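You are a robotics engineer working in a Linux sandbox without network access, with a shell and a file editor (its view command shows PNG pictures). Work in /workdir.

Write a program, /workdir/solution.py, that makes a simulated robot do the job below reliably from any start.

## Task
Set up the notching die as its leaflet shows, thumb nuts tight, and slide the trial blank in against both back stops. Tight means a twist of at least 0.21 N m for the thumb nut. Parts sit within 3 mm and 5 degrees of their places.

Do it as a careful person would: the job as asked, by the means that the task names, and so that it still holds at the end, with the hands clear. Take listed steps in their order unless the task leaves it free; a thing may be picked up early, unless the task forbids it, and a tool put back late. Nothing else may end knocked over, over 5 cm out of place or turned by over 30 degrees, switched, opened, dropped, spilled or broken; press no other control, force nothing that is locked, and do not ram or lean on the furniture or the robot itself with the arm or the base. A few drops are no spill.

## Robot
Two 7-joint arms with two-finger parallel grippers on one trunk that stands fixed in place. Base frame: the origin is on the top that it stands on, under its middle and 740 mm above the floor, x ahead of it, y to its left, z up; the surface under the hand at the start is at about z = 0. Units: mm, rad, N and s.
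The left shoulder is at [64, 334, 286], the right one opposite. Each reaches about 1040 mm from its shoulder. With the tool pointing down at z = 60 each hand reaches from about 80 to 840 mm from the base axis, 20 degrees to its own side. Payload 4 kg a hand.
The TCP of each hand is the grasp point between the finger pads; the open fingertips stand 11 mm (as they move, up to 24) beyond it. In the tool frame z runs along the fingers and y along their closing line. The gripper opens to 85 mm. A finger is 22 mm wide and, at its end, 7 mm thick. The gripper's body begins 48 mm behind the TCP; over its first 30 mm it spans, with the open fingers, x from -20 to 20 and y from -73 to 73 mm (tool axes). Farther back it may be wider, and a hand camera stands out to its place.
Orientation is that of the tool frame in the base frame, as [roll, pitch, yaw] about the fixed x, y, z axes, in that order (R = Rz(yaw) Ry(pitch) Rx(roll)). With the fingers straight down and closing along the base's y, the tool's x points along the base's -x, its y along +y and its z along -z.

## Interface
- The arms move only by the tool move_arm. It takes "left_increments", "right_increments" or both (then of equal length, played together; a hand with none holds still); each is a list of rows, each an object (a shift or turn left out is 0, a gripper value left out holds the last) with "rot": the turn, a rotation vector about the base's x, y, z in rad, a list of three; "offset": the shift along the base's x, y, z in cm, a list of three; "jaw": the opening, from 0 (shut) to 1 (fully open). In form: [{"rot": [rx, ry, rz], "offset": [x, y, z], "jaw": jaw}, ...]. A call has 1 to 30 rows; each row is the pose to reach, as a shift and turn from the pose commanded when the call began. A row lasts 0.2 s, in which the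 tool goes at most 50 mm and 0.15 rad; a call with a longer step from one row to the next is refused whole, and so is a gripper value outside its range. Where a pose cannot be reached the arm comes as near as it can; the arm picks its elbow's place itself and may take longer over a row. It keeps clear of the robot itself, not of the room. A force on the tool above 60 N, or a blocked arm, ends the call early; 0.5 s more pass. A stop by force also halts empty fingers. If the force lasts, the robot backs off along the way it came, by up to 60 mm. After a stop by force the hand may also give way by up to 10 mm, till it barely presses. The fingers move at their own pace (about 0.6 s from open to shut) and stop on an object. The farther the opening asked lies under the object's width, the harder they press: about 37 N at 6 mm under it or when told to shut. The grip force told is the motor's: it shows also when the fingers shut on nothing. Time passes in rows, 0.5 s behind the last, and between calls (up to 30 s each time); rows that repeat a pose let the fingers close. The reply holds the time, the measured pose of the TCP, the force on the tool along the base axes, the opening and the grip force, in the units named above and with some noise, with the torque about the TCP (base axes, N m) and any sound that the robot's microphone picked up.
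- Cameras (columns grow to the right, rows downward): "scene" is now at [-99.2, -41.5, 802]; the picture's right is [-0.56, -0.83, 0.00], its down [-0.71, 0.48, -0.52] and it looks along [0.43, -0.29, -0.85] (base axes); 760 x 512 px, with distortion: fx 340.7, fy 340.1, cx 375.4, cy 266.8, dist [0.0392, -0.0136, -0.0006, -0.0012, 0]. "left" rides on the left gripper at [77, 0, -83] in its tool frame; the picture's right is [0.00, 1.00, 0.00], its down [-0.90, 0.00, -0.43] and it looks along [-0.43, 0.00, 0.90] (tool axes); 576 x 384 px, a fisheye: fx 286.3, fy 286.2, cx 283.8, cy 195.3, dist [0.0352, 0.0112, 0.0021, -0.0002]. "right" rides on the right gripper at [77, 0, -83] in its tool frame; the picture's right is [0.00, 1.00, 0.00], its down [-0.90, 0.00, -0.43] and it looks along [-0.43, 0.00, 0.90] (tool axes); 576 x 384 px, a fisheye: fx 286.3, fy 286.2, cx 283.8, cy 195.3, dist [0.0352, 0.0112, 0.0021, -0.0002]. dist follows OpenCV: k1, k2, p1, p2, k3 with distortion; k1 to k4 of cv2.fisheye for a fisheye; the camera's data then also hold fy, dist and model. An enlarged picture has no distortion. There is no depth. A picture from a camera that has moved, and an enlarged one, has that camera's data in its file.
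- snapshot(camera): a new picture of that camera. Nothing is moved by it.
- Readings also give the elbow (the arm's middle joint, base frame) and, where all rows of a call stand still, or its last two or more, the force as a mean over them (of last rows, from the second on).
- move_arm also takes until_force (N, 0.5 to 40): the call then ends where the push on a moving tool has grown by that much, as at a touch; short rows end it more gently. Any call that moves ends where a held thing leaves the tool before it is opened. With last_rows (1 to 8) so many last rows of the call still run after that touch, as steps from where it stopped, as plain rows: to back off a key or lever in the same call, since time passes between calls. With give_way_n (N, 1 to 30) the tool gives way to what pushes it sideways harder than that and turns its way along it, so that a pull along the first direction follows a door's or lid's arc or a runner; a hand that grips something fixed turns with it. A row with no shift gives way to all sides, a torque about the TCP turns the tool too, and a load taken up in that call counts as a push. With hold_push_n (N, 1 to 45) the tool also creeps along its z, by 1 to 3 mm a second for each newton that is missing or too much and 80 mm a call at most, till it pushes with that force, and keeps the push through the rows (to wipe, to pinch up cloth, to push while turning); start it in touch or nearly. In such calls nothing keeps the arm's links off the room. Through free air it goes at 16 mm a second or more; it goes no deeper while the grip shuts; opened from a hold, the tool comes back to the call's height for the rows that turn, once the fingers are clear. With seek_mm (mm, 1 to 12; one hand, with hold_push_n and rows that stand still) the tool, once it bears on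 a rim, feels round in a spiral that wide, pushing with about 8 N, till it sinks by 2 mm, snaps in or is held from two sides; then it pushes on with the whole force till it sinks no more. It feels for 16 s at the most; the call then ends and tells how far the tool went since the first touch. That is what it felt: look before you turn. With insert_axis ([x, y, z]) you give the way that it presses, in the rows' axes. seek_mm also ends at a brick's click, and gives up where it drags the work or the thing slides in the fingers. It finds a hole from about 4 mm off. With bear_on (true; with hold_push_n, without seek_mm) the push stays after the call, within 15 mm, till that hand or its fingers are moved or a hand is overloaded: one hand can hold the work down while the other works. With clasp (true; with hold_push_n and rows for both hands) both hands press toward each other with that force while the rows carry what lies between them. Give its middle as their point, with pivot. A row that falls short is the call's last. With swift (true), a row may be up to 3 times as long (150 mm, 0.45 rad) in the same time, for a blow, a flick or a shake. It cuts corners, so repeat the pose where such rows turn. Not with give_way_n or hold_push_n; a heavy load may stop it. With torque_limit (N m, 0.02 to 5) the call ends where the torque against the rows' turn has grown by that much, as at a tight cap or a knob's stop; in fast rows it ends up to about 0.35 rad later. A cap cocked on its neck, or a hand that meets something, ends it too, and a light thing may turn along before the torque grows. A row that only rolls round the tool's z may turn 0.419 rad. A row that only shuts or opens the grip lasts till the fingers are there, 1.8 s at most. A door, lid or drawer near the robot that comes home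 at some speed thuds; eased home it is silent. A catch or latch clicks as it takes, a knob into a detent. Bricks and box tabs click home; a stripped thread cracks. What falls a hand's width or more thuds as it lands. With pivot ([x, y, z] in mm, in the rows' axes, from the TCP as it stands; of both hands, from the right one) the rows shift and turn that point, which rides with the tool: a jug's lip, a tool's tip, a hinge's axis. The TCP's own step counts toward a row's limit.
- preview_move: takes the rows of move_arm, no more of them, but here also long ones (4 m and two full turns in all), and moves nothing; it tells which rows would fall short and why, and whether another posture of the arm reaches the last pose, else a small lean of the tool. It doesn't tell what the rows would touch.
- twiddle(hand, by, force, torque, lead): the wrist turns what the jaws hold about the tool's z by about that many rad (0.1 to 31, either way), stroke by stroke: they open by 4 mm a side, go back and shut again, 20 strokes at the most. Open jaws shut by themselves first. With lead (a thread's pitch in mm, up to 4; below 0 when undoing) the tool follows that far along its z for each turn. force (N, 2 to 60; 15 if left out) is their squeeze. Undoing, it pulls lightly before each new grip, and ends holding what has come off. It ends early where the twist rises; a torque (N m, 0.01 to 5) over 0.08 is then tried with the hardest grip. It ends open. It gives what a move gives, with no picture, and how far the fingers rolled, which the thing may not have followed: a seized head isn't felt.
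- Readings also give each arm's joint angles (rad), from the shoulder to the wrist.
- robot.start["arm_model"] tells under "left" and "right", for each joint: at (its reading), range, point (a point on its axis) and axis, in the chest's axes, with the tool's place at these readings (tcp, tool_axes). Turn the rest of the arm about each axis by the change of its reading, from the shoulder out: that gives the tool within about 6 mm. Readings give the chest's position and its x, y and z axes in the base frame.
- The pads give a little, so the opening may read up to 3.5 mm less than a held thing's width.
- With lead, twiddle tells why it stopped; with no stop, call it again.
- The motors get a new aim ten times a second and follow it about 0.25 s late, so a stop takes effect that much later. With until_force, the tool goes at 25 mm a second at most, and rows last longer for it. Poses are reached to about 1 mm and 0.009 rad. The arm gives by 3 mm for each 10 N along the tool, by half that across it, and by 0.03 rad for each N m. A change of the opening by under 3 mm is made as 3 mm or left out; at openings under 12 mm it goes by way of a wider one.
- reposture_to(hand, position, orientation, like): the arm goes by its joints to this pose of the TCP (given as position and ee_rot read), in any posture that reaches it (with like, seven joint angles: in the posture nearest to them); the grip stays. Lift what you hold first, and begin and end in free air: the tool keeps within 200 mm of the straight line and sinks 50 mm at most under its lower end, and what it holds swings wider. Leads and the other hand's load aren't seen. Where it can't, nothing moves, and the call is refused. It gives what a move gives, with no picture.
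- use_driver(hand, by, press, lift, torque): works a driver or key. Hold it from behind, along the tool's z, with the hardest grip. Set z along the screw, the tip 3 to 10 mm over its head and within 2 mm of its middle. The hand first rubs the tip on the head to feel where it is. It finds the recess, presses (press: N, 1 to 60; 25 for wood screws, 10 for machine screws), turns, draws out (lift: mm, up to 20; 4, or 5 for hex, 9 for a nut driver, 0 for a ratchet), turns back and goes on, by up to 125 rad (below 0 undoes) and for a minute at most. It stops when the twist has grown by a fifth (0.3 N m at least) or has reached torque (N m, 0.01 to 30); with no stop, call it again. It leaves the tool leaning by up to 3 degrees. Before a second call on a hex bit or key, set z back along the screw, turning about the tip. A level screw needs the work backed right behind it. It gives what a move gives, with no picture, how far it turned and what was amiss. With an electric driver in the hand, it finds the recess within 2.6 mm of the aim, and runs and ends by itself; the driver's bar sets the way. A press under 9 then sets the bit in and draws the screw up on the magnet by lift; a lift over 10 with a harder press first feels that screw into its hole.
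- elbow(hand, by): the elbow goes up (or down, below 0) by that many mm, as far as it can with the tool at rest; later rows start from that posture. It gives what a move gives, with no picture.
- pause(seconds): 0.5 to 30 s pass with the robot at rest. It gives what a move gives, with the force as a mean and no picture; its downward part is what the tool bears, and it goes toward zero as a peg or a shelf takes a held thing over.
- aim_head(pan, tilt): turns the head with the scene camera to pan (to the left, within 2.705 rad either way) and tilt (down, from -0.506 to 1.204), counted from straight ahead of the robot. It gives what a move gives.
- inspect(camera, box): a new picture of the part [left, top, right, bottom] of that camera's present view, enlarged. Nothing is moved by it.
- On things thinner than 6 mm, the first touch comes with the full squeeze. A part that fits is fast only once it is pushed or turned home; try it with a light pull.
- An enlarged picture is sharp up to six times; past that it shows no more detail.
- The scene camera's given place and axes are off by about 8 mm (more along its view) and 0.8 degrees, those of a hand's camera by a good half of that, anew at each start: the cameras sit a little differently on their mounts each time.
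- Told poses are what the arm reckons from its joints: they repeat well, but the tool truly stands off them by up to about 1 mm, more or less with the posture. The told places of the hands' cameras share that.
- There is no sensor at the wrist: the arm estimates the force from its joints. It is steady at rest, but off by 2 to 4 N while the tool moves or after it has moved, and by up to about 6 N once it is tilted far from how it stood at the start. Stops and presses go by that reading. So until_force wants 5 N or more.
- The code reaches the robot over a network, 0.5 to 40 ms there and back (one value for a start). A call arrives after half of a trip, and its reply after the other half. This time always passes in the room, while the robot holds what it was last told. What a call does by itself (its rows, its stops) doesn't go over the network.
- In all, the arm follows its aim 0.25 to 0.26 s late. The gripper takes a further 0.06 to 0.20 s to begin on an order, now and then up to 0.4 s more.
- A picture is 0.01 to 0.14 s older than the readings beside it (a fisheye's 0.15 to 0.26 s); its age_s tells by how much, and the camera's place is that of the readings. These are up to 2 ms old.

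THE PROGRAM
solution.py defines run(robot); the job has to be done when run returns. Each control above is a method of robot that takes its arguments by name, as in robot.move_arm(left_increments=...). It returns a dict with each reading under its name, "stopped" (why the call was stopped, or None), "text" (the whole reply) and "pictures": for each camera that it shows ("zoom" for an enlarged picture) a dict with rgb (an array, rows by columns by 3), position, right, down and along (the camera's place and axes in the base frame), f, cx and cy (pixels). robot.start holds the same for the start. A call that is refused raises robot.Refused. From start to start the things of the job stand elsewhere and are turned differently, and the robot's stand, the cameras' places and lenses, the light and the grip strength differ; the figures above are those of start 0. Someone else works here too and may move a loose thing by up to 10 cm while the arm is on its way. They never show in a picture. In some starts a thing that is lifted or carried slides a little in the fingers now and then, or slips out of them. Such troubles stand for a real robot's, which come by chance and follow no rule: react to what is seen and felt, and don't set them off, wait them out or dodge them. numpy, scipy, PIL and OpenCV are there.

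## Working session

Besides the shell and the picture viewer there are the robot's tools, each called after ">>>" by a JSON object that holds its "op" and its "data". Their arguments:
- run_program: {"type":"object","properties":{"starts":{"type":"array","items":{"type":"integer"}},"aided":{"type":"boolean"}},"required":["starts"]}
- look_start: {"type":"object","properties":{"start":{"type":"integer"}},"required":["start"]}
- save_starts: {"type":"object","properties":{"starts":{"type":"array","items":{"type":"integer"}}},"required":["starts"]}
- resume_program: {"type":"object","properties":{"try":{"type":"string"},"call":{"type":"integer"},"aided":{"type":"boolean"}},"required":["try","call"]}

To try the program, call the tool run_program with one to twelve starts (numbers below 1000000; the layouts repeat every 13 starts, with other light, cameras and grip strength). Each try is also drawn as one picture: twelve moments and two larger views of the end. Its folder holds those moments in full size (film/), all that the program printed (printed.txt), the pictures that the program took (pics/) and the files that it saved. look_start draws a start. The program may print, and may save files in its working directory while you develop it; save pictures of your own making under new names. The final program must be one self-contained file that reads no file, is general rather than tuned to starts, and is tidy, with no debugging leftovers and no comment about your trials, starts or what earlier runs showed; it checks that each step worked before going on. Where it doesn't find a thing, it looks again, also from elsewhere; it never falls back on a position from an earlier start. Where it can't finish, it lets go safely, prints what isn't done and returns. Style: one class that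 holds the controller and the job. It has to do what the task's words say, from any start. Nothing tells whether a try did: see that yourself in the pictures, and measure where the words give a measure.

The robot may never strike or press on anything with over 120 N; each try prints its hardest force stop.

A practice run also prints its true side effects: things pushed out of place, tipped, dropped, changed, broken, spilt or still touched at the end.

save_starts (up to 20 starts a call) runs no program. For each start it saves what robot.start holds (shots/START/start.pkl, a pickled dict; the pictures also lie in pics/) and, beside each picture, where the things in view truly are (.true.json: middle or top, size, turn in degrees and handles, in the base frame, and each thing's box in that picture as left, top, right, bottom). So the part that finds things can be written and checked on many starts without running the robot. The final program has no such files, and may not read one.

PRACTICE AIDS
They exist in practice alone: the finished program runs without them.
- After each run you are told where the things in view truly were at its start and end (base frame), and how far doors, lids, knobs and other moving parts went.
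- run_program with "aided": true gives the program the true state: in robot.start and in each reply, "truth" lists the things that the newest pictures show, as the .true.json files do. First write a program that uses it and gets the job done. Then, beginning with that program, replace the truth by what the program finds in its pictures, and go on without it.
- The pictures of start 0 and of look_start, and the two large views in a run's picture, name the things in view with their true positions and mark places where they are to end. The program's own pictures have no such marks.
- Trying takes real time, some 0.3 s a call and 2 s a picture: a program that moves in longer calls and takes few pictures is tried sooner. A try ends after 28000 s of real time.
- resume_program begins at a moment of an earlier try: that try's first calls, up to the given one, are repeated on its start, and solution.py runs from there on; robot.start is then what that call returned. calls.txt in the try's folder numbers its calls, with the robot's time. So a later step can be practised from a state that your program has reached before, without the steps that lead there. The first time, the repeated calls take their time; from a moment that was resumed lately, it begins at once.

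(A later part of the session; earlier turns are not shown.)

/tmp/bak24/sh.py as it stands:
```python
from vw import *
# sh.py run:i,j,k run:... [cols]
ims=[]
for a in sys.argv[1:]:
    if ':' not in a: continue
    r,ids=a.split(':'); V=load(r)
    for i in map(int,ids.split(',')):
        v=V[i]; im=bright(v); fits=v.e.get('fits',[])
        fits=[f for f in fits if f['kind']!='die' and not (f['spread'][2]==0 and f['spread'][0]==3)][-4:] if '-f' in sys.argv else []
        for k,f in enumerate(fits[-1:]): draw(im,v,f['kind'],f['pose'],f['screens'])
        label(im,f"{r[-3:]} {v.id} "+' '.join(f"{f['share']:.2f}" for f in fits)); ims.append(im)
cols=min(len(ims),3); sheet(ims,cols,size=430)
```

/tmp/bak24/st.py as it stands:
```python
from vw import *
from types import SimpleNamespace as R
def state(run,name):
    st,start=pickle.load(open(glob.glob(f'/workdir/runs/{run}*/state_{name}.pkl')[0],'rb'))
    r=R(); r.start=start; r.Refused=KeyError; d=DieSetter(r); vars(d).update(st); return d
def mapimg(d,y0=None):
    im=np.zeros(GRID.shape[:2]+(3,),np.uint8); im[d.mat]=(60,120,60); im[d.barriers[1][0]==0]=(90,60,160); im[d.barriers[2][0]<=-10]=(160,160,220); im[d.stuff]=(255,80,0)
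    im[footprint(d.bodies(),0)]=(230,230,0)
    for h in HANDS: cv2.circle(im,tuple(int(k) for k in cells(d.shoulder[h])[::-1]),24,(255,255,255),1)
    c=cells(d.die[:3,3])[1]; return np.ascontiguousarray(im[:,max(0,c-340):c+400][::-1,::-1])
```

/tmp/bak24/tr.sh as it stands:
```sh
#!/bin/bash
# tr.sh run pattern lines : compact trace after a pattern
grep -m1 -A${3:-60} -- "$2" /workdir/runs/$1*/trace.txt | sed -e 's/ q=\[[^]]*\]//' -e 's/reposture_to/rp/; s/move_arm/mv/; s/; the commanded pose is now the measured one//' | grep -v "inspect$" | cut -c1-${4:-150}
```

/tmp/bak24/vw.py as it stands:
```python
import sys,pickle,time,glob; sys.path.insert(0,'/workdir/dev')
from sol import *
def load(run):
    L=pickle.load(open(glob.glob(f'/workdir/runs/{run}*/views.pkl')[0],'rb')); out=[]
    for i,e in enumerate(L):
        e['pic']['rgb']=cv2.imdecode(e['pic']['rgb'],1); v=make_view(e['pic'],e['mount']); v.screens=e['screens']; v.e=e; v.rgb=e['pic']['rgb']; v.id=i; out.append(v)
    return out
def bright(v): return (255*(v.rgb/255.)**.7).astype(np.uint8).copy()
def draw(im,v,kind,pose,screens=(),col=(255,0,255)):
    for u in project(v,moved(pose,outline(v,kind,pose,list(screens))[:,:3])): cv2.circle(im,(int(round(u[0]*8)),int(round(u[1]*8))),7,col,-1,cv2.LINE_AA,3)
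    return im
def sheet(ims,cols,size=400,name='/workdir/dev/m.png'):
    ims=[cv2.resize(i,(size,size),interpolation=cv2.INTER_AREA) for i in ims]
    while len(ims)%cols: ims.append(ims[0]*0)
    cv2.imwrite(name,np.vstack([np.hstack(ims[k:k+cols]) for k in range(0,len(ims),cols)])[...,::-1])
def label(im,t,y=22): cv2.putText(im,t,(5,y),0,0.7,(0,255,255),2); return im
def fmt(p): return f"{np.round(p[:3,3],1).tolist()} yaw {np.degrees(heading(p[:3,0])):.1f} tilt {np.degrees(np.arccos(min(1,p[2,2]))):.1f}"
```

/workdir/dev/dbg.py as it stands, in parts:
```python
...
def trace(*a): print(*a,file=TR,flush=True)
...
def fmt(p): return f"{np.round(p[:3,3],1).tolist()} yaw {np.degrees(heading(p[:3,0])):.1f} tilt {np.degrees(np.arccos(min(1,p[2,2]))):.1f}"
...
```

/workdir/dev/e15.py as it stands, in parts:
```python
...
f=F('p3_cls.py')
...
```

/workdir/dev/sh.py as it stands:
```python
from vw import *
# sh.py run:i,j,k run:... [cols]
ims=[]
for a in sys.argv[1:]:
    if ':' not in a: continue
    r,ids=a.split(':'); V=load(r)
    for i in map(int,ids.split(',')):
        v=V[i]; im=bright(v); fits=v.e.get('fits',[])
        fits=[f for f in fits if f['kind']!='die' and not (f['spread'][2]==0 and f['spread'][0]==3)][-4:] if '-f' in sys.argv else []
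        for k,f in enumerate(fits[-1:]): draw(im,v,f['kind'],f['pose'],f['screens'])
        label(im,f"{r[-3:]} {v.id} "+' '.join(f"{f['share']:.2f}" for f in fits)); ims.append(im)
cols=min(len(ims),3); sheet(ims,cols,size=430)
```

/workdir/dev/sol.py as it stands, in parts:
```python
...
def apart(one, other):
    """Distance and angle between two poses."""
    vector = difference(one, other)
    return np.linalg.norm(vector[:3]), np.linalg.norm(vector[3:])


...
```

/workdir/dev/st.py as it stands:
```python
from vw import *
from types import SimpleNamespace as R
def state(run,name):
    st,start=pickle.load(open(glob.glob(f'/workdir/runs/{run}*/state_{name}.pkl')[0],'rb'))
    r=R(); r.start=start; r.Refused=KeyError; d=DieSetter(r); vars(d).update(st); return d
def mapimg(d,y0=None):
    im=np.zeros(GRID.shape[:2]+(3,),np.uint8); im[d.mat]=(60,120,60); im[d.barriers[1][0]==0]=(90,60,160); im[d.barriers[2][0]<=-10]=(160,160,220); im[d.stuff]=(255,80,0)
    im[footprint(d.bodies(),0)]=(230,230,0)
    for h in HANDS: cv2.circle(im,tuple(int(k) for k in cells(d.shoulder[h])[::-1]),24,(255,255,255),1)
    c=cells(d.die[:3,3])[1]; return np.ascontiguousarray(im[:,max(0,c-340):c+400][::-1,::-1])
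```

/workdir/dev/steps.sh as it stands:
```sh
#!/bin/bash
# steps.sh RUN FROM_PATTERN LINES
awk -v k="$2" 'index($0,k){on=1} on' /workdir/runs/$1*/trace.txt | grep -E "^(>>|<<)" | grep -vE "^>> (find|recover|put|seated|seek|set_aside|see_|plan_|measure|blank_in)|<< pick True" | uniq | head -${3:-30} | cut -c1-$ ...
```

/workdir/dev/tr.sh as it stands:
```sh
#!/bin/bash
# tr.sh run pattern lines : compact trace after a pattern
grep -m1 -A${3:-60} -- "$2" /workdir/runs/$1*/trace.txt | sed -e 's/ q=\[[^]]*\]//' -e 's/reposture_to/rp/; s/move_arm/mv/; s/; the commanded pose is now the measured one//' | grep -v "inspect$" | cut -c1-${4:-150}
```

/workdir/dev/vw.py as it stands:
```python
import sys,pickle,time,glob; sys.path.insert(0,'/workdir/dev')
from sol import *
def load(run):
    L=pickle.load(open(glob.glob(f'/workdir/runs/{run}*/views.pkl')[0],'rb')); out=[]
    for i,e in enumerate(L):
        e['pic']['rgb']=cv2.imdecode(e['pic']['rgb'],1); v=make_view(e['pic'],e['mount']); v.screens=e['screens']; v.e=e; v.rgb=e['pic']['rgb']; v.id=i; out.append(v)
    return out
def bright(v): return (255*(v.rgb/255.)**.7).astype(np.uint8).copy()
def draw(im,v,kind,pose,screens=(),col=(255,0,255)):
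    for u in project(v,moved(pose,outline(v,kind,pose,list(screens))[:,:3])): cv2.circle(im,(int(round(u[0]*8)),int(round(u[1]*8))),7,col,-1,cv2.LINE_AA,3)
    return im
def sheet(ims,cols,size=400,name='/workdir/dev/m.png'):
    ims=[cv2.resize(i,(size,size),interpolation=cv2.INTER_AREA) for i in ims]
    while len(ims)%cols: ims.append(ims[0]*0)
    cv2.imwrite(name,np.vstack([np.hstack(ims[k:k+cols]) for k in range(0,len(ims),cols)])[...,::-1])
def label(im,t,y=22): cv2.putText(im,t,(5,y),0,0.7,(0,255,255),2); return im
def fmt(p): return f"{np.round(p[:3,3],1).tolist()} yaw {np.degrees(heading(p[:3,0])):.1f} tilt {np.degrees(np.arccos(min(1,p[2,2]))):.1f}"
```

```bash
cd /workdir/dev; ./tr.sh 028_start232 ">> pinch blank" 48 150 | cut -c1-130; cat > t80.py <<'E'
from st import *
V=load('028_start220'); ims=[]; k=0
for v in V:
    fs=[f for f in v.e.get('fits',[]) if np.linalg.norm(f['pose'][:2,3]-(407,-135))<25]
    if fs and apart(v.eye,fs[0]['pose'])[0]<240 and k<3:
        k+=1; print(v.id,[(f['kind'],round(float(f['share']),2)) for f in fs],[(kk,p[:3,3].round().tolist()) for kk,p in V[v.id+1].e['things'] if np.linalg.norm(p[:2,3]-(407,-135))<40]); ims.append(label(bright(v),str(v.id)))
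sheet(ims,3,400)
E
python3 t80.py
```

```text
>> pinch blank [222.6, -192.2, 40.8] yaw -35.8 tilt 0.0 
#552 t=1783.5 rp r n=0 p=[47.6, -121.9, 340.6] F=[3.1, 2.3, -0.5] o=85.2   
#553 t=1786.3 rp r n=0 p=[-98.3, -229.0, 415.6] F=[1.4, 3.7, -0.3] o=85.2   
#554 t=1788.8 rp r n=0 p=[-64.1, -187.3, 219.8] F=[1.0, 3.2, 0.2] o=85.2   
#555 t=1791.2 rp r n=0 p=[80.8, -223.1, 124.8] F=[-1.3, 7.5, -0.7] o=85.2   
#556 t=1792.1 mv r n=2 p=[80.8, -223.1, 124.8] F=[-1.3, 7.6, -0.6] o=58.4   
  view 135 right eye [  15. -126.  139.]
#558 t=1794.0 mv r n=7 p=[81.7, -222.6, 64.5] F=[-1.5, 6.5, 1.9] o=58.4   
  view 136 right eye [  15. -126.   79.]
#560 t=1797.1 mv r n=12 p=[130.8, -234.4, 64.5] F=[-3.7, 5.7, 0.9] o=58.4   
#561 t=1798.4 mv r n=1 p=[130.7, -234.2, 65.3] F=[-2.9, 5.9, 0.8] o=0.8   
#562 t=1800.9 mv r n=10 p=[131.2, -234.2, 124.4] F=[-1.4, 5.7, -5.0] o=0.8   
>> feed 
#563 t=1804.2 rp r n=0 p=[-38.9, -178.6, 200.7] F=[1.1, 3.3, -1.3] o=0.8   
#564 t=1806.7 rp r n=0 p=[-93.9, -222.6, 416.0] F=[1.9, 0.4, -0.9] o=0.8   
#565 t=1810.2 rp r n=0 p=[65.3, -99.8, 409.4] F=[-0.2, 1.6, 0.0] o=0.8   
#566 t=1813.7 rp r n=0 p=[305.0, -196.7, 406.3] F=[0.6, 2.4, 0.1] o=0.8   
#567 t=1817.3 rp r n=0 p=[334.0, -515.4, 404.2] F=[0.6, 2.5, -0.4] o=0.8   
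#568 t=1820.4 rp r n=0 p=[157.4, -680.3, 403.4] F=[-0.3, 3.0, 0.8] o=0.0 stopped (right hand): the held thing left the tool  thud
<< FAIL feed the blank slipped
>> recover
#569 pause
>> see_blank
>> find blank
#570 t=1824.5 rp r n=0 p=[79.7, -631.9, 233.9] F=[0.5, 1.8, 0.3] o=0.0   
#571 t=1825.4 mv r n=2 p=[79.6, -631.9, 233.6] F=[0.7, 2.3, -1.4] o=85.2   
  view 137 right eye [  -7. -580.  294.]
#573 t=1836.5 rp r n=0 p=[83.3, -722.3, 236.7] F=[0.9, 3.7, 2.6] o=85.2   
#574 t=1843.4 rp r n=0 p=[79.0, -788.1, 206.5] F=[2.1, 1.9, 4.4] o=85.2   
#575 t=1844.3 mv r n=2 p=[79.3, -787.3, 206.3] F=[1.8, 2.4, 4.5] o=85.2   
  view 138 right eye [  88. -773.  323.]
#577 t=1855.0 rp r n=0 p=[185.7, -739.0, 233.7] F=[-0.9, 1.5, 1.0] o=85.2   
#578 t=1855.9 mv r n=2 p=[186.3, -738.0, 235.0] F=[0.7, 0.6, -0.3] o=85.2   
  view 139 right eye [ 236. -825.  295.]
>> seek blank  
<< seek ['[205.3, -877.9, 9.9] yaw 31.1 tilt 8.4 m0.91']
<< find [([205.0, -878.0, 10.0], 0.91)]
#580 t=1873.7 rp r n=0 p=[205.6, -879.1, 236.7] F=[0.7, 3.1, -0.2] o=85.2   
#581 t=1874.6 mv r n=2 p=[205.0, -878.8, 238.2] F=[1.1, 1.9, 0.5] o=85.2   
  view 140 right eye [ 243. -946.  326.]
#583 t=1883.4 rp r n=0 p=[205.1, -878.0, 237.5] F=[1.7, 2.5, 0.1] o=85.2   
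#584 t=1884.3 mv r n=2 p=[206.0, -878.7, 236.4] F=[1.2, 3.6, 2.0] o=85.2   
39 [('nut', 0.58)] [('nut', [406.0, -136.0, 0.0])]
40 [('nut', 0.57)] [('nut', [406.0, -136.0, 0.0])]
77 [('nut', 0.96)] [('nut', [407.0, -135.0, 0.0])]
```

View /workdir/dev/m.png

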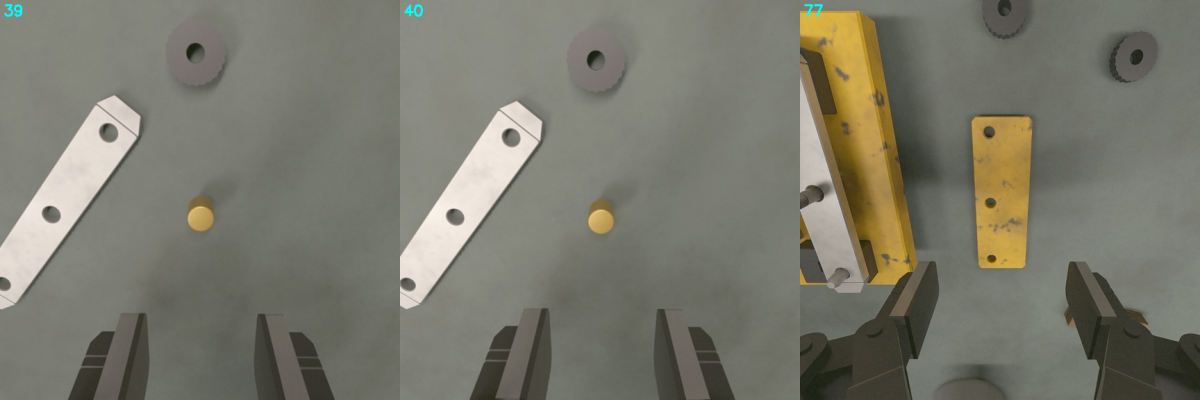

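```bash
cd /workdir/dev; cat > t81.py <<'E'
from st import *
import re
ims=[]
for run,xy in (('028_start220',(407,-135)),('028_start232',(357,-706))):
    V=load(run); L=open(f'/workdir/runs/{run}/trace.txt').read().split('>> pick nut')[1:]
    k=0
    for blk in L:
        blk=blk.split('<< pick')[0]+'<< pick'+blk.split('<< pick')[1][:6]
        ids=list(map(int,re.findall(r'view (\d+)',blk))); print(run[-3:],blk[:30],ids,blk[-6:].strip(),[[(f['kind'],round(float(f['share']),2),round(f['pose'][2,2],1),len(f['views']),f['spread'][0]) for f in V[i].e.get('fits',[]) if np.linalg.norm(f['pose'][:2,3]-xy)<25][-3:] for i in ids[-1:]])
        if 'False' in blk and k<3:
            k+=1; v=V[ids[-1]]; im=bright(v)
            for f in [f for f in v.e.get('fits',[]) if np.linalg.norm(f['pose'][:2,3]-xy)<25][-1:]: draw(im,v,f['kind'],f['pose'])
            ims.append(label(im,str(v.id)))
sheet(ims,3,400)
E
python3 t81.py | sed 's/np.float64//g' | cut -c1-200
```

```text
220  [407.4, -135.1, 0.0] yaw 0.0  [90, 91] False [[('nut', 0.7, (1.0), 2, 2), ('nut', 0.49, (1.0), 1, 2)]]
220  [432.9, -47.8, 0.0] yaw 0.0 t [92, 93] True [[]]
220  [407.4, -135.5, 0.0] yaw 0.0  [98, 99] False [[('nut', 0.71, (1.0), 2, 2), ('nut', 0.5, (1.0), 1, 2)]]
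220  [403.7, -134.3, 0.0] yaw 0.0  [110] False [[('nut', 0.38, (0.0), 1, 3), ('nut', 0.56, (-1.0), 1, 3), ('nut', 0.97, (1.0), 1, 2)]]
220  [407.4, -135.8, -0.0] yaw 0.0 [111, 112] False [[('nut', 0.67, (1.0), 2, 2), ('nut', 0.4, (1.0), 1, 2)]]
220  [407.0, -131.9, 0.0] yaw 0.0  [123] False [[('nut', 0.54, (0.0), 1, 3), ('nut', 0.53, (-1.0), 1, 3), ('nut', 0.97, (1.0), 1, 2)]]
220  [406.8, -135.4, -0.0] yaw 0.0 [124, 125] False [[('nut', 0.7, (1.0), 2, 2), ('nut', 0.41, (1.0), 1, 2)]]
220  [407.3, -135.9, 0.0] yaw 0.0  [138, 139] False [[('nut', 0.72, (1.0), 2, 2), ('nut', 0.41, (1.0), 1, 2)]]
220  [408.0, -135.2, 0.0] yaw 0.0  [152, 153] False [[('nut', 0.73, (1.0), 2, 2), ('nut', 0.5, (1.0), 1, 2)]]
220  [404.2, -131.7, 0.0] yaw 0.0  [166] False [[('nut', 0.49, (0.0), 1, 3), ('nut', 0.57, (-1.0), 1, 3), ('nut', 0.95, (1.0), 1, 2)]]
220  [406.0, -135.3, 0.0] yaw 0.0  [167, 168] False [[('nut', 0.72, (1.0), 2, 2), ('nut', 0.51, (1.0), 1, 2)]]
220  [410.8, -115.6, 13.6] yaw -10 [179] False [[('nut', 0.55, (0.0), 1, 3), ('nut', 0.44, (-1.0), 1, 3), ('nut', 0.98, (1.0), 1, 2)]]
220  [405.7, -135.3, -0.1] yaw 0.1 [180, 181] True [[('nut', 0.74, (1.0), 2, 2), ('nut', 0.57, (1.0), 1, 2)]]
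232  [356.7, -706.6, 0.0] yaw 0.0  [84, 85] False [[('nut', 0.71, (1.0), 2, 2), ('nut', 0.5, (1.0), 1, 2)]]
232  [421.4, -599.5, 0.0] yaw 0.0  [86, 87] True [[]]
232  [356.8, -704.9, 0.0] yaw 0.0  [100, 101] False [[('nut', 0.73, (1.0), 2, 2), ('nut', 0.46, (1.0), 1, 2)]]
232  [357.0, -705.3, 0.0] yaw 0.0  [112, 113] False [[('nut', 0.73, (1.0), 2, 2), ('nut', 0.51, (1.0), 1, 2)]]
232  [355.7, -704.3, 0.0] yaw 0.0  [124, 125] True [[('nut', 0.72, (1.0), 2, 2), ('nut', 0.6, (1.0), 1, 2)]]
```

View /workdir/dev/m.png

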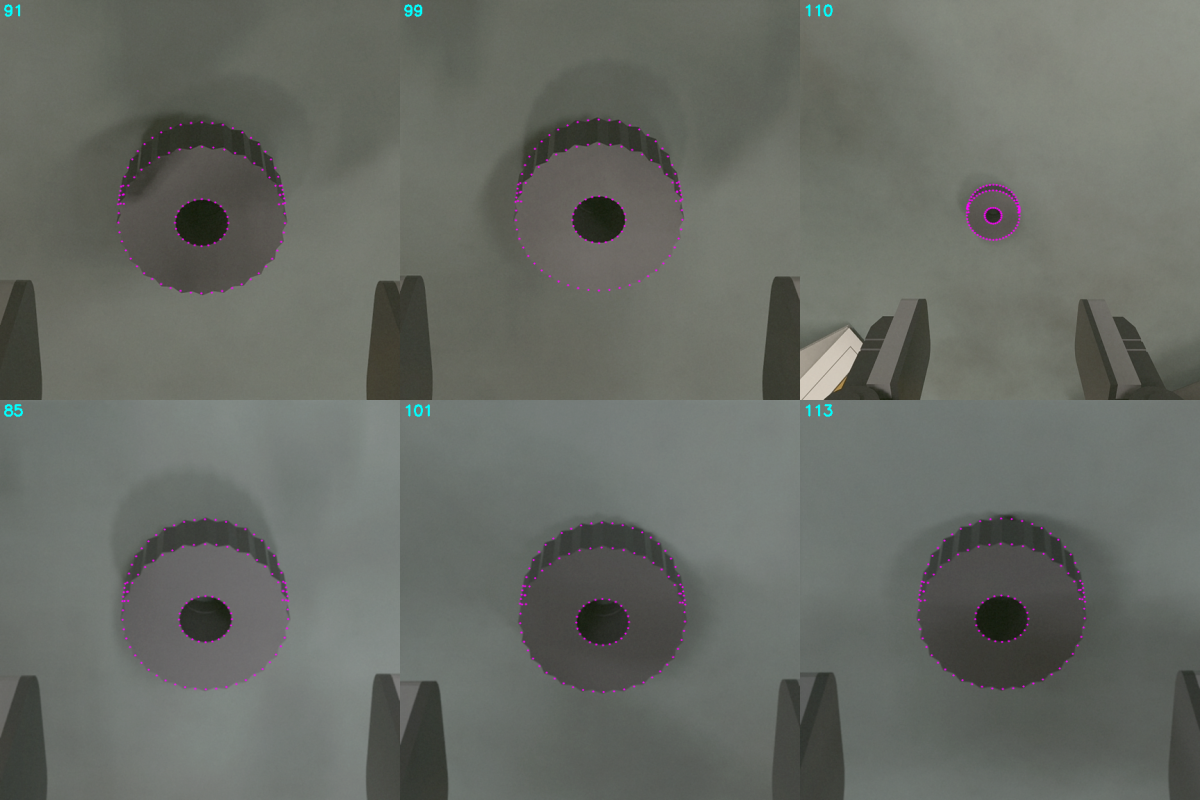

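```bash
cd /workdir/dev; python3 sh.py 028_start232:138,139,140,142,143,144; ./steps.sh 028_start226 "STATE state_blank" 40 130; ./steps.sh 028_start224 "STATE state_blank" 14 130
```

```text
<< find [([341.0, -250.0, 40.0], 1.0)]
<< see_blank [340.8, -251.1, 40.5] yaw -4.9 tilt 0.0
<< plan_pinch ('left', 'tip [-34.0, -1.0, -0.0] dir -15 roll 1', 5.46)
>> pinch blank [340.8, -251.1, 40.5] yaw -4.9 tilt 0.0 
<< FAIL pinch the blank lies otherwise than it was seen
<< find [([341.0, -251.0, 41.0], 1.0)]
<< see_blank [340.7, -250.7, 40.6] yaw -4.9 tilt 0.0
<< plan_pinch ('left', 'tip [-35.0, -55.0, -0.0] dir -22 roll 1', 5.5)
>> pinch blank [340.7, -250.7, 40.6] yaw -4.9 tilt 0.0 
<< FAIL pinch the blank lies otherwise than it was seen
<< find [([341.0, -251.0, 41.0], 1.0)]
<< see_blank [340.7, -250.9, 40.7] yaw -4.9 tilt 0.0
<< plan_pinch ('left', 'tip [-32.0, 34.0, -0.0] dir -8 roll 1', 5.74)
>> pinch blank [340.7, -250.9, 40.7] yaw -4.9 tilt 0.0 
<< FAIL pinch the blank lies otherwise than it was seen
<< find [([341.0, -251.0, 41.0], 1.0)]
<< see_blank [340.3, -250.9, 40.5] yaw -4.9 tilt 0.0
<< plan_pinch ('left', 'tip [-33.0, -31.0, -0.0] dir -15 roll 1', 5.81)
>> pinch blank [340.3, -250.9, 40.5] yaw -4.9 tilt 0.0 
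<< FAIL pinch the blank lies otherwise than it was seen
<< find [([340.0, -251.0, 41.0], 1.0)]
<< see_blank [340.9, -250.6, 40.5] yaw -4.9 tilt 0.0
<< plan_pinch ('left', 'tip [-34.0, 13.0, 0.0] dir -15 roll -1', 6.22)
>> pinch blank [340.9, -250.6, 40.5] yaw -4.9 tilt 0.0 
<< FAIL pinch the blank lies otherwise than it was seen
<< find [([341.0, -251.0, 40.0], 1.0)]
<< see_blank [340.7, -251.4, 40.6] yaw -4.9 tilt 0.0
<< plan_pinch ('left', 'tip [-35.0, -24.0, -0.0] dir -22 roll 1', 6.34)
>> pinch blank [340.7, -251.4, 40.6] yaw -4.9 tilt 0.0 
>> hand_over
<< plan_handing ('tip [-34.0, 14.0, 0.0] dir 15 roll 1', 3.68)
<< measure_grip ('[-33.3, 283.2, 261.0] yaw -88.5 tilt 0.2', 'tip [-42.0, -22.0, 0.0] dir -24 roll 1')
<< see_held_blank ('[298.5, -246.6, 259.5] yaw -88.6 tilt 0.1', 'tip [-42.0, -22.0, 0.0] dir -24 roll 1')
>> feed 
<< measure_grip ('[-144.0, 1.0, 133.3] yaw -0.1 tilt 3.8', 'tip [-34.0, 13.0, 0.0] dir 15 roll 1')
<< see_held_blank ('[187.0, -528.5, 130.8] yaw -0.2 tilt 3.7', 'tip [-34.0, 13.0, 0.0] dir 15 roll 1')
<< measure_grip ('[-144.3, -0.1, 73.3] yaw 0.1 tilt 3.6', 'tip [-34.0, 13.0, 0.0] dir 15 roll 1')
<< blank_in_die [-33.0, -0.2, 64.2] yaw 0.2 tilt 0.0
>> push_blank 
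<< blank_in_die [0.7, 0.0, 64.2] yaw -0.0 tilt 0.0
<< find [([276.0, -301.0, 40.0], 1.0)]
<< see_blank [275.5, -300.8, 40.2] yaw 14.8 tilt 0.0
<< plan_pinch None
<< FAIL plan_haul no hand can slide the blank
<< find [([276.0, -301.0, 40.0], 1.0)]
<< see_blank [275.9, -300.5, 40.6] yaw 14.8 tilt 0.0
<< plan_pinch ('right', 'tip [-38.0, 40.0, -0.0] dir -37 roll 1', 13.16)
>> pinch blank [275.9, -300.5, 40.6] yaw 14.8 tilt 0.0 
>> hand_over
<< plan_handing ('tip [-34.0, 0.0, 0.0] dir 0 roll -1', 6.72)
<< measure_grip ('[121.5, 348.4, 260.1] yaw 105.3 tilt 0.3', 'tip [-45.0, 45.0, 0.0] dir -38 roll 1')
<< see_held_blank ('[402.4, -231.9, 259.5] yaw 105.4 tilt 0.2', 'tip [-45.0, 45.0, 0.0] dir -38 roll 1')
>> hand_over
<< plan_handing ('tip [-34.0, 14.0, 0.0] dir 0 roll -1', 3.49)
```

View /workdir/dev/m.png

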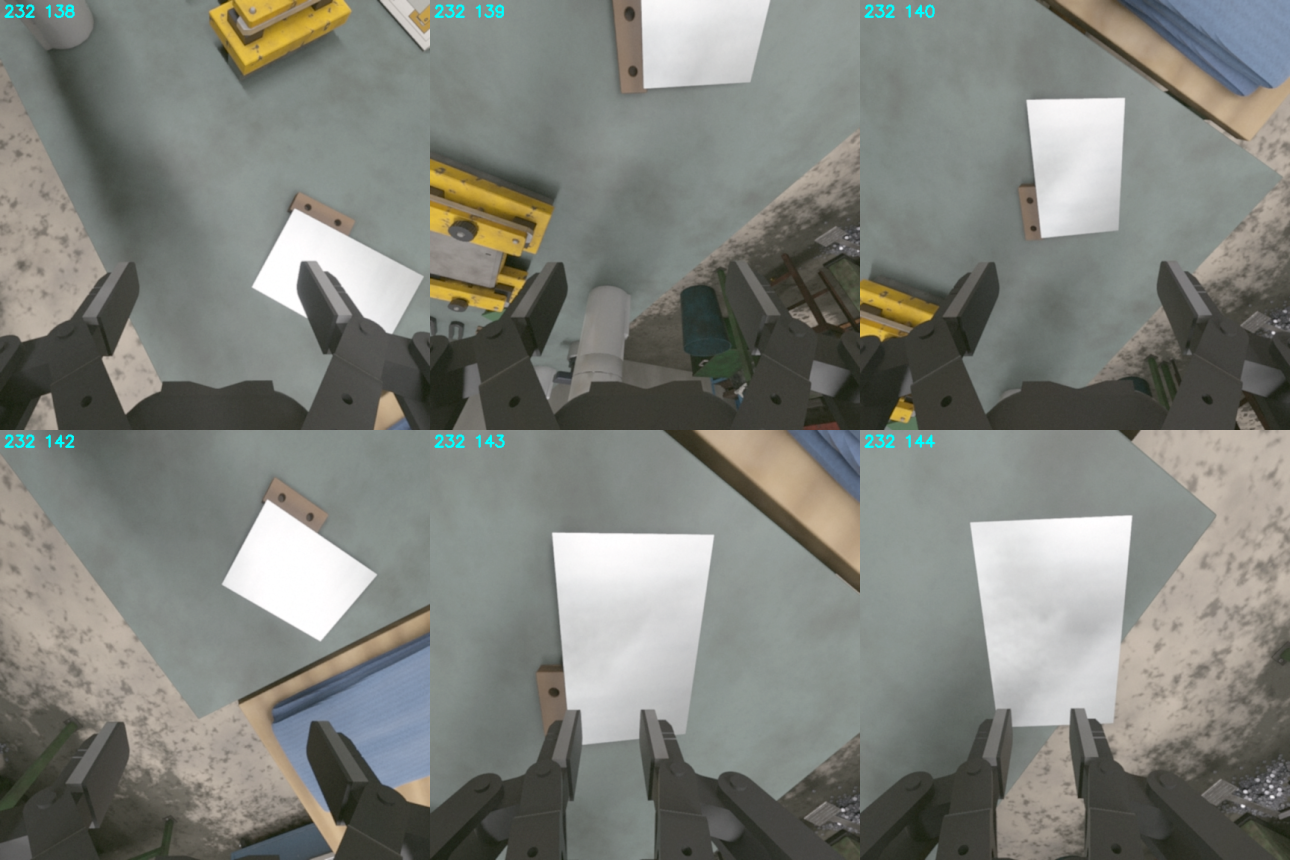

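```bash
cd /workdir/dev; sed -n 1,135p p4_blank.py; grep calibrate ../runs/028_start226/trace.txt; cat > t82.py <<'E'
from st import *
V=load('028_start226')
for v in V:
    fs=[f for f in v.e.get('fits',[]) if f['kind']=='blank']
    if fs and v.id>100 and v.e['camera']=='left': print(v.id,[(round(float(f['share']),2),fmt(f['pose'])) for f in fs[-1:]])
E
python3 t82.py | head -20
```

```text
    # ------------------------------------------------------------------ the blank

    def aloft(self, hand, tool):
        """A pose above that of a level tool, and farther out where the arm cannot fold that close."""
        rise = max(60, 110 - tool[2, 3])
        reach = moved(tool, (0, 0, -WRIST)) + rise * Z - self.shoulder[hand]
        stretch = max(0, np.sqrt(max(0, 285 ** 2 - reach[2] ** 2)) / np.hypot(*reach[:2]) - 1)
        return shift(*(stretch * reach[:2]), rise) @ tool

    def overhangs(self, pose):
        """Places to pinch the blank in some pose: the shut tool, and the ways it may come, each with its opening."""
        if on_stand(pose) and self.stand:
            for flat in ledge_tools(self.stand.pose):
                yield flat, [pitched(self.stand.pose, flat, gap) for gap in (8, 22)]
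            return
        for grip in rim_grips():
            lower = moved(shift(z=-LEAVE_OPENING / 2 - 7) @ pose @ grip, PAD)
            if np.maximum(lower[:, 2], self.edge - lower[:, 0]).min() > 4:
                yield pose @ grip, [(pose @ grip, LEAVE_OPENING)]

    def ledges(self, blank, pose):
        """The ways of a hand to an overhang of the blank, if that lay in some pose, and up with it."""
        around = {hand: self.surroundings(hand, blank) for hand in HANDS}
        for hand in HANDS:
            around[hand].bodies.append(prism(rectangle(self.edge, self.wall, -1500, 1500), -60, 0))
        for (flat, approaches), hand in product(self.overhangs(pose), HANDS):
            grip = from_behind(inverse(pose) @ flat)
            cost = pinch_cost(grip) + 3 * tried(blank, flat)
            for rank, (tool, opening) in enumerate(approaches if cost < np.inf else ()):
                outside = withdrawn(tool, grip, pose[:3, 2])
                stations = [(tool, opening, None) for tool in (self.aloft(hand, outside), outside, tool)]
                stations.append((self.aloft(hand, tool), 1, cargo("blank", grip)))
                way = opening and self.way(hand, stations, around[hand])
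                if way:
                    way.cost += cost + 0.7 * rank
                    yield SimpleNamespace(**vars(way), hand=hand, flat=flat, grip=grip, tool=tool, outside=outside,
                                          opening=opening)
                    break

    def feed_way(self, hand, grip, around):
        """The way of a hand that leads the blank as far into the die as it can and draws back, or None."""
        for depth in (27, 15, 3):
            tools = [self.die @ feeding(x, z) @ grip for x, z in ((-85, 67.5), (-55, 67.5), (depth, 65))]
            outside = withdrawn(tools[-1], grip)
            stations = [(self.aloft(hand, tools[0]), 1, cargo("blank", grip))] + [(tool, 1, None) for tool in tools]
            stations += [(tool, LEAVE_OPENING, None) for tool in (tools[-1], outside, self.aloft(hand, outside))]
            way = self.way(hand, stations, around)
            if way:
                way.cost += (27 - depth) / 40
                return SimpleNamespace(**vars(way), tools=tools, outside=outside)
        return None

    def plan_feed(self, hand, grip, around):
        """Like feed_way, but the arm also has to be able to get there."""
        way = self.feed_way(hand, grip, around)
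        if way:
            way.cost += self.access(hand, way.joints, around, 1, cargo("blank", grip))
        return way if way and way.cost < np.inf else None

    def plan_pinch(self, blank):
        """The best way to pinch the blank, or None; a grip that also suits the die saves handing it over."""
        best = None
        for ledge in sorted(self.ledges(blank, blank.pose), key=lambda ledge: ledge.cost):
            hand, limit = ledge.hand, best.cost if best else np.inf
            if ledge.cost > limit:
                break
            around = self.surroundings(hand, blank)
            feed = self.plan_feed(hand, ledge.grip, around)
            ledge.cost += feed.cost if feed else HANDING_COST * (1 + 0.4 * (hand == self.nearer_hand()))
            if ledge.cost < limit:
                ledge.cost += self.access(hand, ledge.last, around, 1, cargo("blank", ledge.grip))
            if ledge.cost < limit:
                ledge.cost += self.access(hand, ledge.joints, self.surroundings(hand), int(OPEN), None)
            best = ledge if ledge.cost < limit else best
        return best

    def track(self, blank):
        """Shifts that lead the blank over free bench till it overhangs the edge where it can be pinched."""
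        room = leeway("blank", blank.pose, (self.free_bench(blank) > 0) | (GRID[..., 0] < self.edge + 12))
        row = abs(COARSE[:, 0, 0] - self.edge - BRINK).argmin()
        room[:row] = -50
        total, previous = sliding(room, blank.pose)
        costs, spin = total.reshape(room.shape)[row], turn(Z, heading(blank.pose[:3, 0]))
        for _ in range(8):
            column = costs.argmin()
            if next(self.ledges(blank, shift(*COARSE[row, column]) @ spin), None):
                return shifts(trail(previous, row * len(costs) + column), blank.pose)
            costs[max(column - 7, 0):column + 8] = np.inf
        raise RuntimeError("the blank cannot be slid to the edge of the bench")

    def plan_haul(self, blank):
        """The press with the fingertips that takes the blank farthest along its track."""
        track, around, best = self.track(blank), {hand: self.surroundings(hand, blank) for hand in HANDS}, None
        for (_, tool, opening), hand in product(pressings("blank", blank.pose), self.mount):
            hover, tip = shift(z=20) @ tool @ shift(z=-80), moved(tool, (0, 0, fingertip(opening)))
            for count in range(len(best.path) if best else 0, len(track)):
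                path = track[:count + 1]
                tools = [hover, tool] + [shift(*point) @ tool for point in path] + [shift(*path[-1]) @ hover]
                backed = (tip + path)[:, 0].min() - opening / 2 > self.edge + BRINK - 4
                way = backed and self.way(hand, [(pose, opening, None) for pose in tools], around[hand])
                if not way or way.gap < 5 or self.shunned(hand, way.joints):
                    break
                best = SimpleNamespace(hand=hand, joints=way.joints, tool=tool, opening=opening, path=path)
        if best is None:
            raise RuntimeError("no hand can slide the blank")
        return best

    def see_blank(self):
        """Measures the blank from two sides, and by it the stand when it is first seen."""
        blank, views = self.find("blank")[0], []
        for _ in range(2):
            views.append(self.look_from_afar(blank.pose[:3, 3], 320, 260, [view.eye for view in views]))
            self.take_in(views[-1])
        tipped = 0.01 * (blank.pose[2, 2] < 0.9995)
        fits = [align(views, "blank", blank.pose, scale * np.array((3, 3, 0.7, tipped, tipped, 0.03)),
                      self.bodies(blank)) for scale in (1, 4)]
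        blank.pose, share = max(fits, key=lambda fit: round(fit[1], 1))
        if share < 0.6 or not self.knows(blank):
            self.forget(blank)
            raise RuntimeError("the blank is not where it was")
        if self.stand is None and on_stand(blank.pose):
            pose = shift(z=STAND_TOP - blank.pose[2, 3]) @ blank.pose @ STAND
            self.stand = SimpleNamespace(kind="stand", pose=pose, loose=False)
            self.things.append(self.stand)
        return blank

    def pinch(self, blank, ledge):
        """Takes the blank by its faces where it overhangs."""
        hand, views = ledge.hand, []
        self.travel(hand, ledge.joints, ledge.opening)
        for near in (False, True):
            if near:
                self.move(hand, ledge.outside, step=12, rest=2)
            views.append(self.look(hand, blank.pose[:3, 3], 200))
>> calibrate right 
<< calibrate ('[331.2, -529.9, 0.0] yaw -0.1 tilt 0.0', [2.3, -2.3, -2.4, 3.0, 0.1, 2.8])
>> calibrate left 
<< FAIL calibrate no hand can get a view of the place
117 [(0.99, '[333.8, -242.2, 38.7] yaw -4.8 tilt 0.0')]
118 [(0.99, '[333.8, -242.2, 38.7] yaw -4.8 tilt 0.0')]
121 [(0.99, '[335.1, -241.1, 39.1] yaw -4.8 tilt 0.0')]
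122 [(0.99, '[335.1, -241.1, 39.1] yaw -4.8 tilt 0.0')]
125 [(1.0, '[332.5, -243.1, 39.0] yaw -4.8 tilt 0.0')]
126 [(1.0, '[332.5, -243.1, 39.0] yaw -4.8 tilt 0.0')]
129 [(0.81, '[333.8, -243.4, 38.7] yaw -4.9 tilt 0.0')]
130 [(0.81, '[333.8, -243.4, 38.7] yaw -4.9 tilt 0.0')]
133 [(0.99, '[330.9, -252.3, 43.3] yaw -4.6 tilt 0.0')]
134 [(0.99, '[330.9, -252.3, 43.3] yaw -4.6 tilt 0.0')]
137 [(0.78, '[335.1, -245.0, 38.5] yaw -5.0 tilt 0.0')]
138 [(0.78, '[335.1, -245.0, 38.5] yaw -5.0 tilt 0.0')]
140 [(0.13, '[176.5, -536.6, 130.5] yaw -22.3 tilt 3.7')]
141 [(0.14, '[177.1, -537.6, 71.1] yaw -22.4 tilt 3.6')]
```

```bash
cd /workdir/dev; sed -n 135,270p p4_blank.py; grep -h "FAIL calibrate\|<< calibrate False" ../runs/02[4-8]*/trace.txt | sort | uniq -c; grep -l "FAIL calibrate" ../runs/02[4-8]*/trace.txt | sed 's/.*start//; s/.trace.txt//' | awk '{printf "%s(%d) ",$1,$1%13}'
```

```text
            views.append(self.look(hand, blank.pose[:3, 3], 200))
        pose, share = align(views, "blank", blank.pose, (3, 3, 2, 0, 0, 0.02), self.bodies(blank))
        blank.failed.append(ledge.flat)
        if share < 0.7 or apart(pose, blank.pose)[0] > 9:
            raise RuntimeError("the blank lies otherwise than it was seen")
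        if self.meets(hand, ledge.tool, 5, 8):
            self.move(hand, ledge.outside, step=8)
            raise RuntimeError("the fingers met something under the blank")
        self.set_jaws(hand, 0)
        load = SimpleNamespace(thing=blank, hand=hand, width=1, grip=ledge.grip, jams=0)
        if not self.holding(load):
            self.set_jaws(hand, ledge.opening)
            self.move(hand, ledge.outside, step=8)
            raise RuntimeError("the blank was not gripped")
        self.load = load
        self.move(hand, shift(z=15) @ ledge.tool, self.aloft(hand, ledge.tool), step=8, rest=2)
        self.mat |= footprint(placed(SHAPES["blank"].bodies, blank.pose), 0) & ~self.stuff & (GRID[..., 0] > self.edge)

    def measure_grip(self, view):
        """Notes how a picture from the other hand shows the blank in the fingers; returns its pose, or None."""
        load = self.load
        tool = self.tool(load.hand)
        pads, expected = tool @ shift(*PAD.mean(0)), tool @ inverse(load.grip)
        screens = self.bodies()[DIE_BODIES:] + placed(SHAPES["blank"].bodies, expected)
        die, share = align([view], "die", self.die, (4, 4, 4, 0.006, 0.006, 0.006), screens)
        if share > 0.8 and apart(expected, self.die)[0] < 250:
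            view.eye = self.die @ inverse(die) @ view.eye
        fits = [align([view], "blank", pads @ turn(Y, angle) @ inverse(pads) @ expected,
                      (8, 3, 8, 0.01, 0.1, 0.01), frame=pads) for angle in (0, 0.1, -0.1, 0.35, -0.35, 0.6, -0.6)]
        pose, share = max(fits, key=lambda fit: fit[1])
        if share < 0.8:
            return None
        grip = from_behind(inverse(pose) @ tool)
        tip = moved(grip, (0, 0, fingertip(1)))
        load.grip = level(*tip[:2], 0, heading(grip[:3, 2]), np.sign(grip[2, 1]) * np.pi / 2)
        return tool @ inverse(grip)

    def see_held_blank(self, point):
        """Brings the other hand's camera over the held blank; returns the blank's pose."""
        hand, eyes = self.load.hand, []
        for _ in range(3):
            view = self.look_from_afar(point, 320, 280, eyes, [HANDS[hand == "left"]])
            eyes.append(view.eye)
            if self.measure_grip(view) is not None:
                return self.tool(hand) @ inverse(self.load.grip)
        raise RuntimeError("the blank is not seen in the fingers")

    def plan_handing(self, giver, taker):
        """Where one hand holds the blank out, and in which grip the other takes it by the opposite edge."""
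        grip, around, grips, best = self.load.grip, self.surroundings(taker, other=self.parked(giver)), [], None
        for cost, other in edge_grips():
            if len(grips) < 4 or cost < grips[3][0] - 0.5:
                feed = self.plan_feed(taker, other, around)
                grips = sorted(grips + [(cost + (feed.cost if feed else HANDING_COST), other)], key=lambda g: g[0])
        around, untidy = self.surroundings(giver), ndimage.uniform_filter(np.float32(~self.mat), int(240 / CELL))
        for x, y, z, yaw in product((300, 400), range(-240, 241, 120), (170, 260), np.arange(24) * np.pi / 12):
            pose = shift(x, y, z) @ turn(Z, yaw)
            effort, held = 2 * untidy[cells((x, y))] + z / 200, pose @ grip
            if held[1, 2] * self.shoulder[giver][1] > -200 or best and effort + grips[0][0] > best.cost:
                continue
            stations = [(held, 1, cargo("blank", grip)), (withdrawn(held, grip), HANDING_OPENING, None)]
            giving = self.way(giver, stations, around)
            for cost, other in grips[:4] if giving else ():
                tool = pose @ turn(Z, np.pi) @ other
                stations = [(withdrawn(tool, other), HANDING_OPENING, None), (tool, HANDING_OPENING, None)]
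                taking = self.way(taker, stations, self.surroundings(taker, other=giving.joints))
                cost += effort + giving.cost + (taking.cost if taking else np.inf)
                if cost < (best.cost if best else np.inf):
                    best = SimpleNamespace(cost=cost, giving=giving.joints, taking=taking.joints, grip=other)
        if best is None:
            raise RuntimeError("the blank cannot be handed over")
        return best

    def hand_over(self):
        """Passes the blank to the other hand, which first measures how it is held."""
        load, blank, giver = self.load, self.load.thing, self.load.hand
        taker = HANDS[giver == "left"]
        plan = self.plan_handing(giver, taker)
        self.travel(giver, plan.giving)
        planned = self.tool(giver) @ inverse(load.grip)
        pose = self.see_held_blank(planned[:3, 3])
        if max(np.divide(apart(pose, planned), (25, 0.2))) > 1:
            return
        flat = shift(*pose[:3, 3]) @ turn(Z, heading(pose[:3, 0]) + np.pi)
        tool = flat @ plan.grip
        self.travel(taker, plan.taking, HANDING_OPENING)
        self.move(taker, withdrawn(tool, plan.grip), rest=1)
        touched = self.meets(taker, tool, 5, 8)
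        taken = SimpleNamespace(thing=blank, hand=taker, width=1, grip=plan.grip, jams=0)
        if not touched:
            self.set_jaws(taker, 0)
        if touched or not self.holding(taken):
            self.set_jaws(taker, HANDING_OPENING)
            self.move(taker, withdrawn(tool, plan.grip), step=10)
            raise RuntimeError("the other hand did not get the blank")
        self.load = taken
        self.set_jaws(giver, HANDING_OPENING)
        self.move(giver, withdrawn(self.tool(giver), load.grip), step=10)

    def feed(self, way):
        """Leads the held blank, watched by the other hand, more than half way in under the strippers, and lets go."""
        load, hand = self.load, self.load.hand
        mate, mouth = HANDS[hand == "left"], moved(self.die, (-90, 0, STUD_TOP))
        self.travel(hand, way.joints)
        self.see_held_blank(mouth)
        watched = self.feed_way(hand, load.grip, self.surroundings(hand, other=self.joints(mate)))
        if not watched:
            self.park(mate)
        around = self.surroundings(hand, other=self.joints(mate))
        way = watched or self.feed_way(hand, load.grip, around)
        if way is None:
            return
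        self.go(hand, way.joints)
        for lift in (0, -2, 2):
            self.move(hand, way.tools[0], step=8, rest=2)
            pose = self.measure_grip(self.look(mate, mouth, 240)) if watched else None
            if pose is not None:
                way = self.feed_way(hand, load.grip, around)
                if way is None:
                    raise RuntimeError("the blank has shifted in the fingers")
                lift += np.clip((self.tool(hand) @ inverse(load.grip) - pose)[2] @ (60, 0, 0, 1), -2, 2)
            first, *others, outside = shift(z=lift) @ (way.tools + [way.outside])
            self.move(hand, first, step=5, rest=1)
            if not self.follow(hand, others, step=4.5, rest=1, until_force=10):
                break
        else:
            load.jams += 1
            self.move(hand, first, self.aloft(hand, first), step=8)
            raise RuntimeError("the blank does not go in under the strippers")
        self.load, self.fed = None, True
        self.forget(load.thing)
        self.set_jaws(hand, LEAVE_OPENING)
        self.move(hand, outside, step=8, rest=2)
        self.move(hand, self.aloft(hand, outside), step=12)

    def blank_in_die(self, view):
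     15 << FAIL calibrate no hand can get a view of the place
182(0) 187(5) 189(7) 198(3) 208(0) 211(3) 213(5) 215(7) 1001(0) 1004(3) 1008(7) 221(0) 224(3) 226(5) 228(7) 
```

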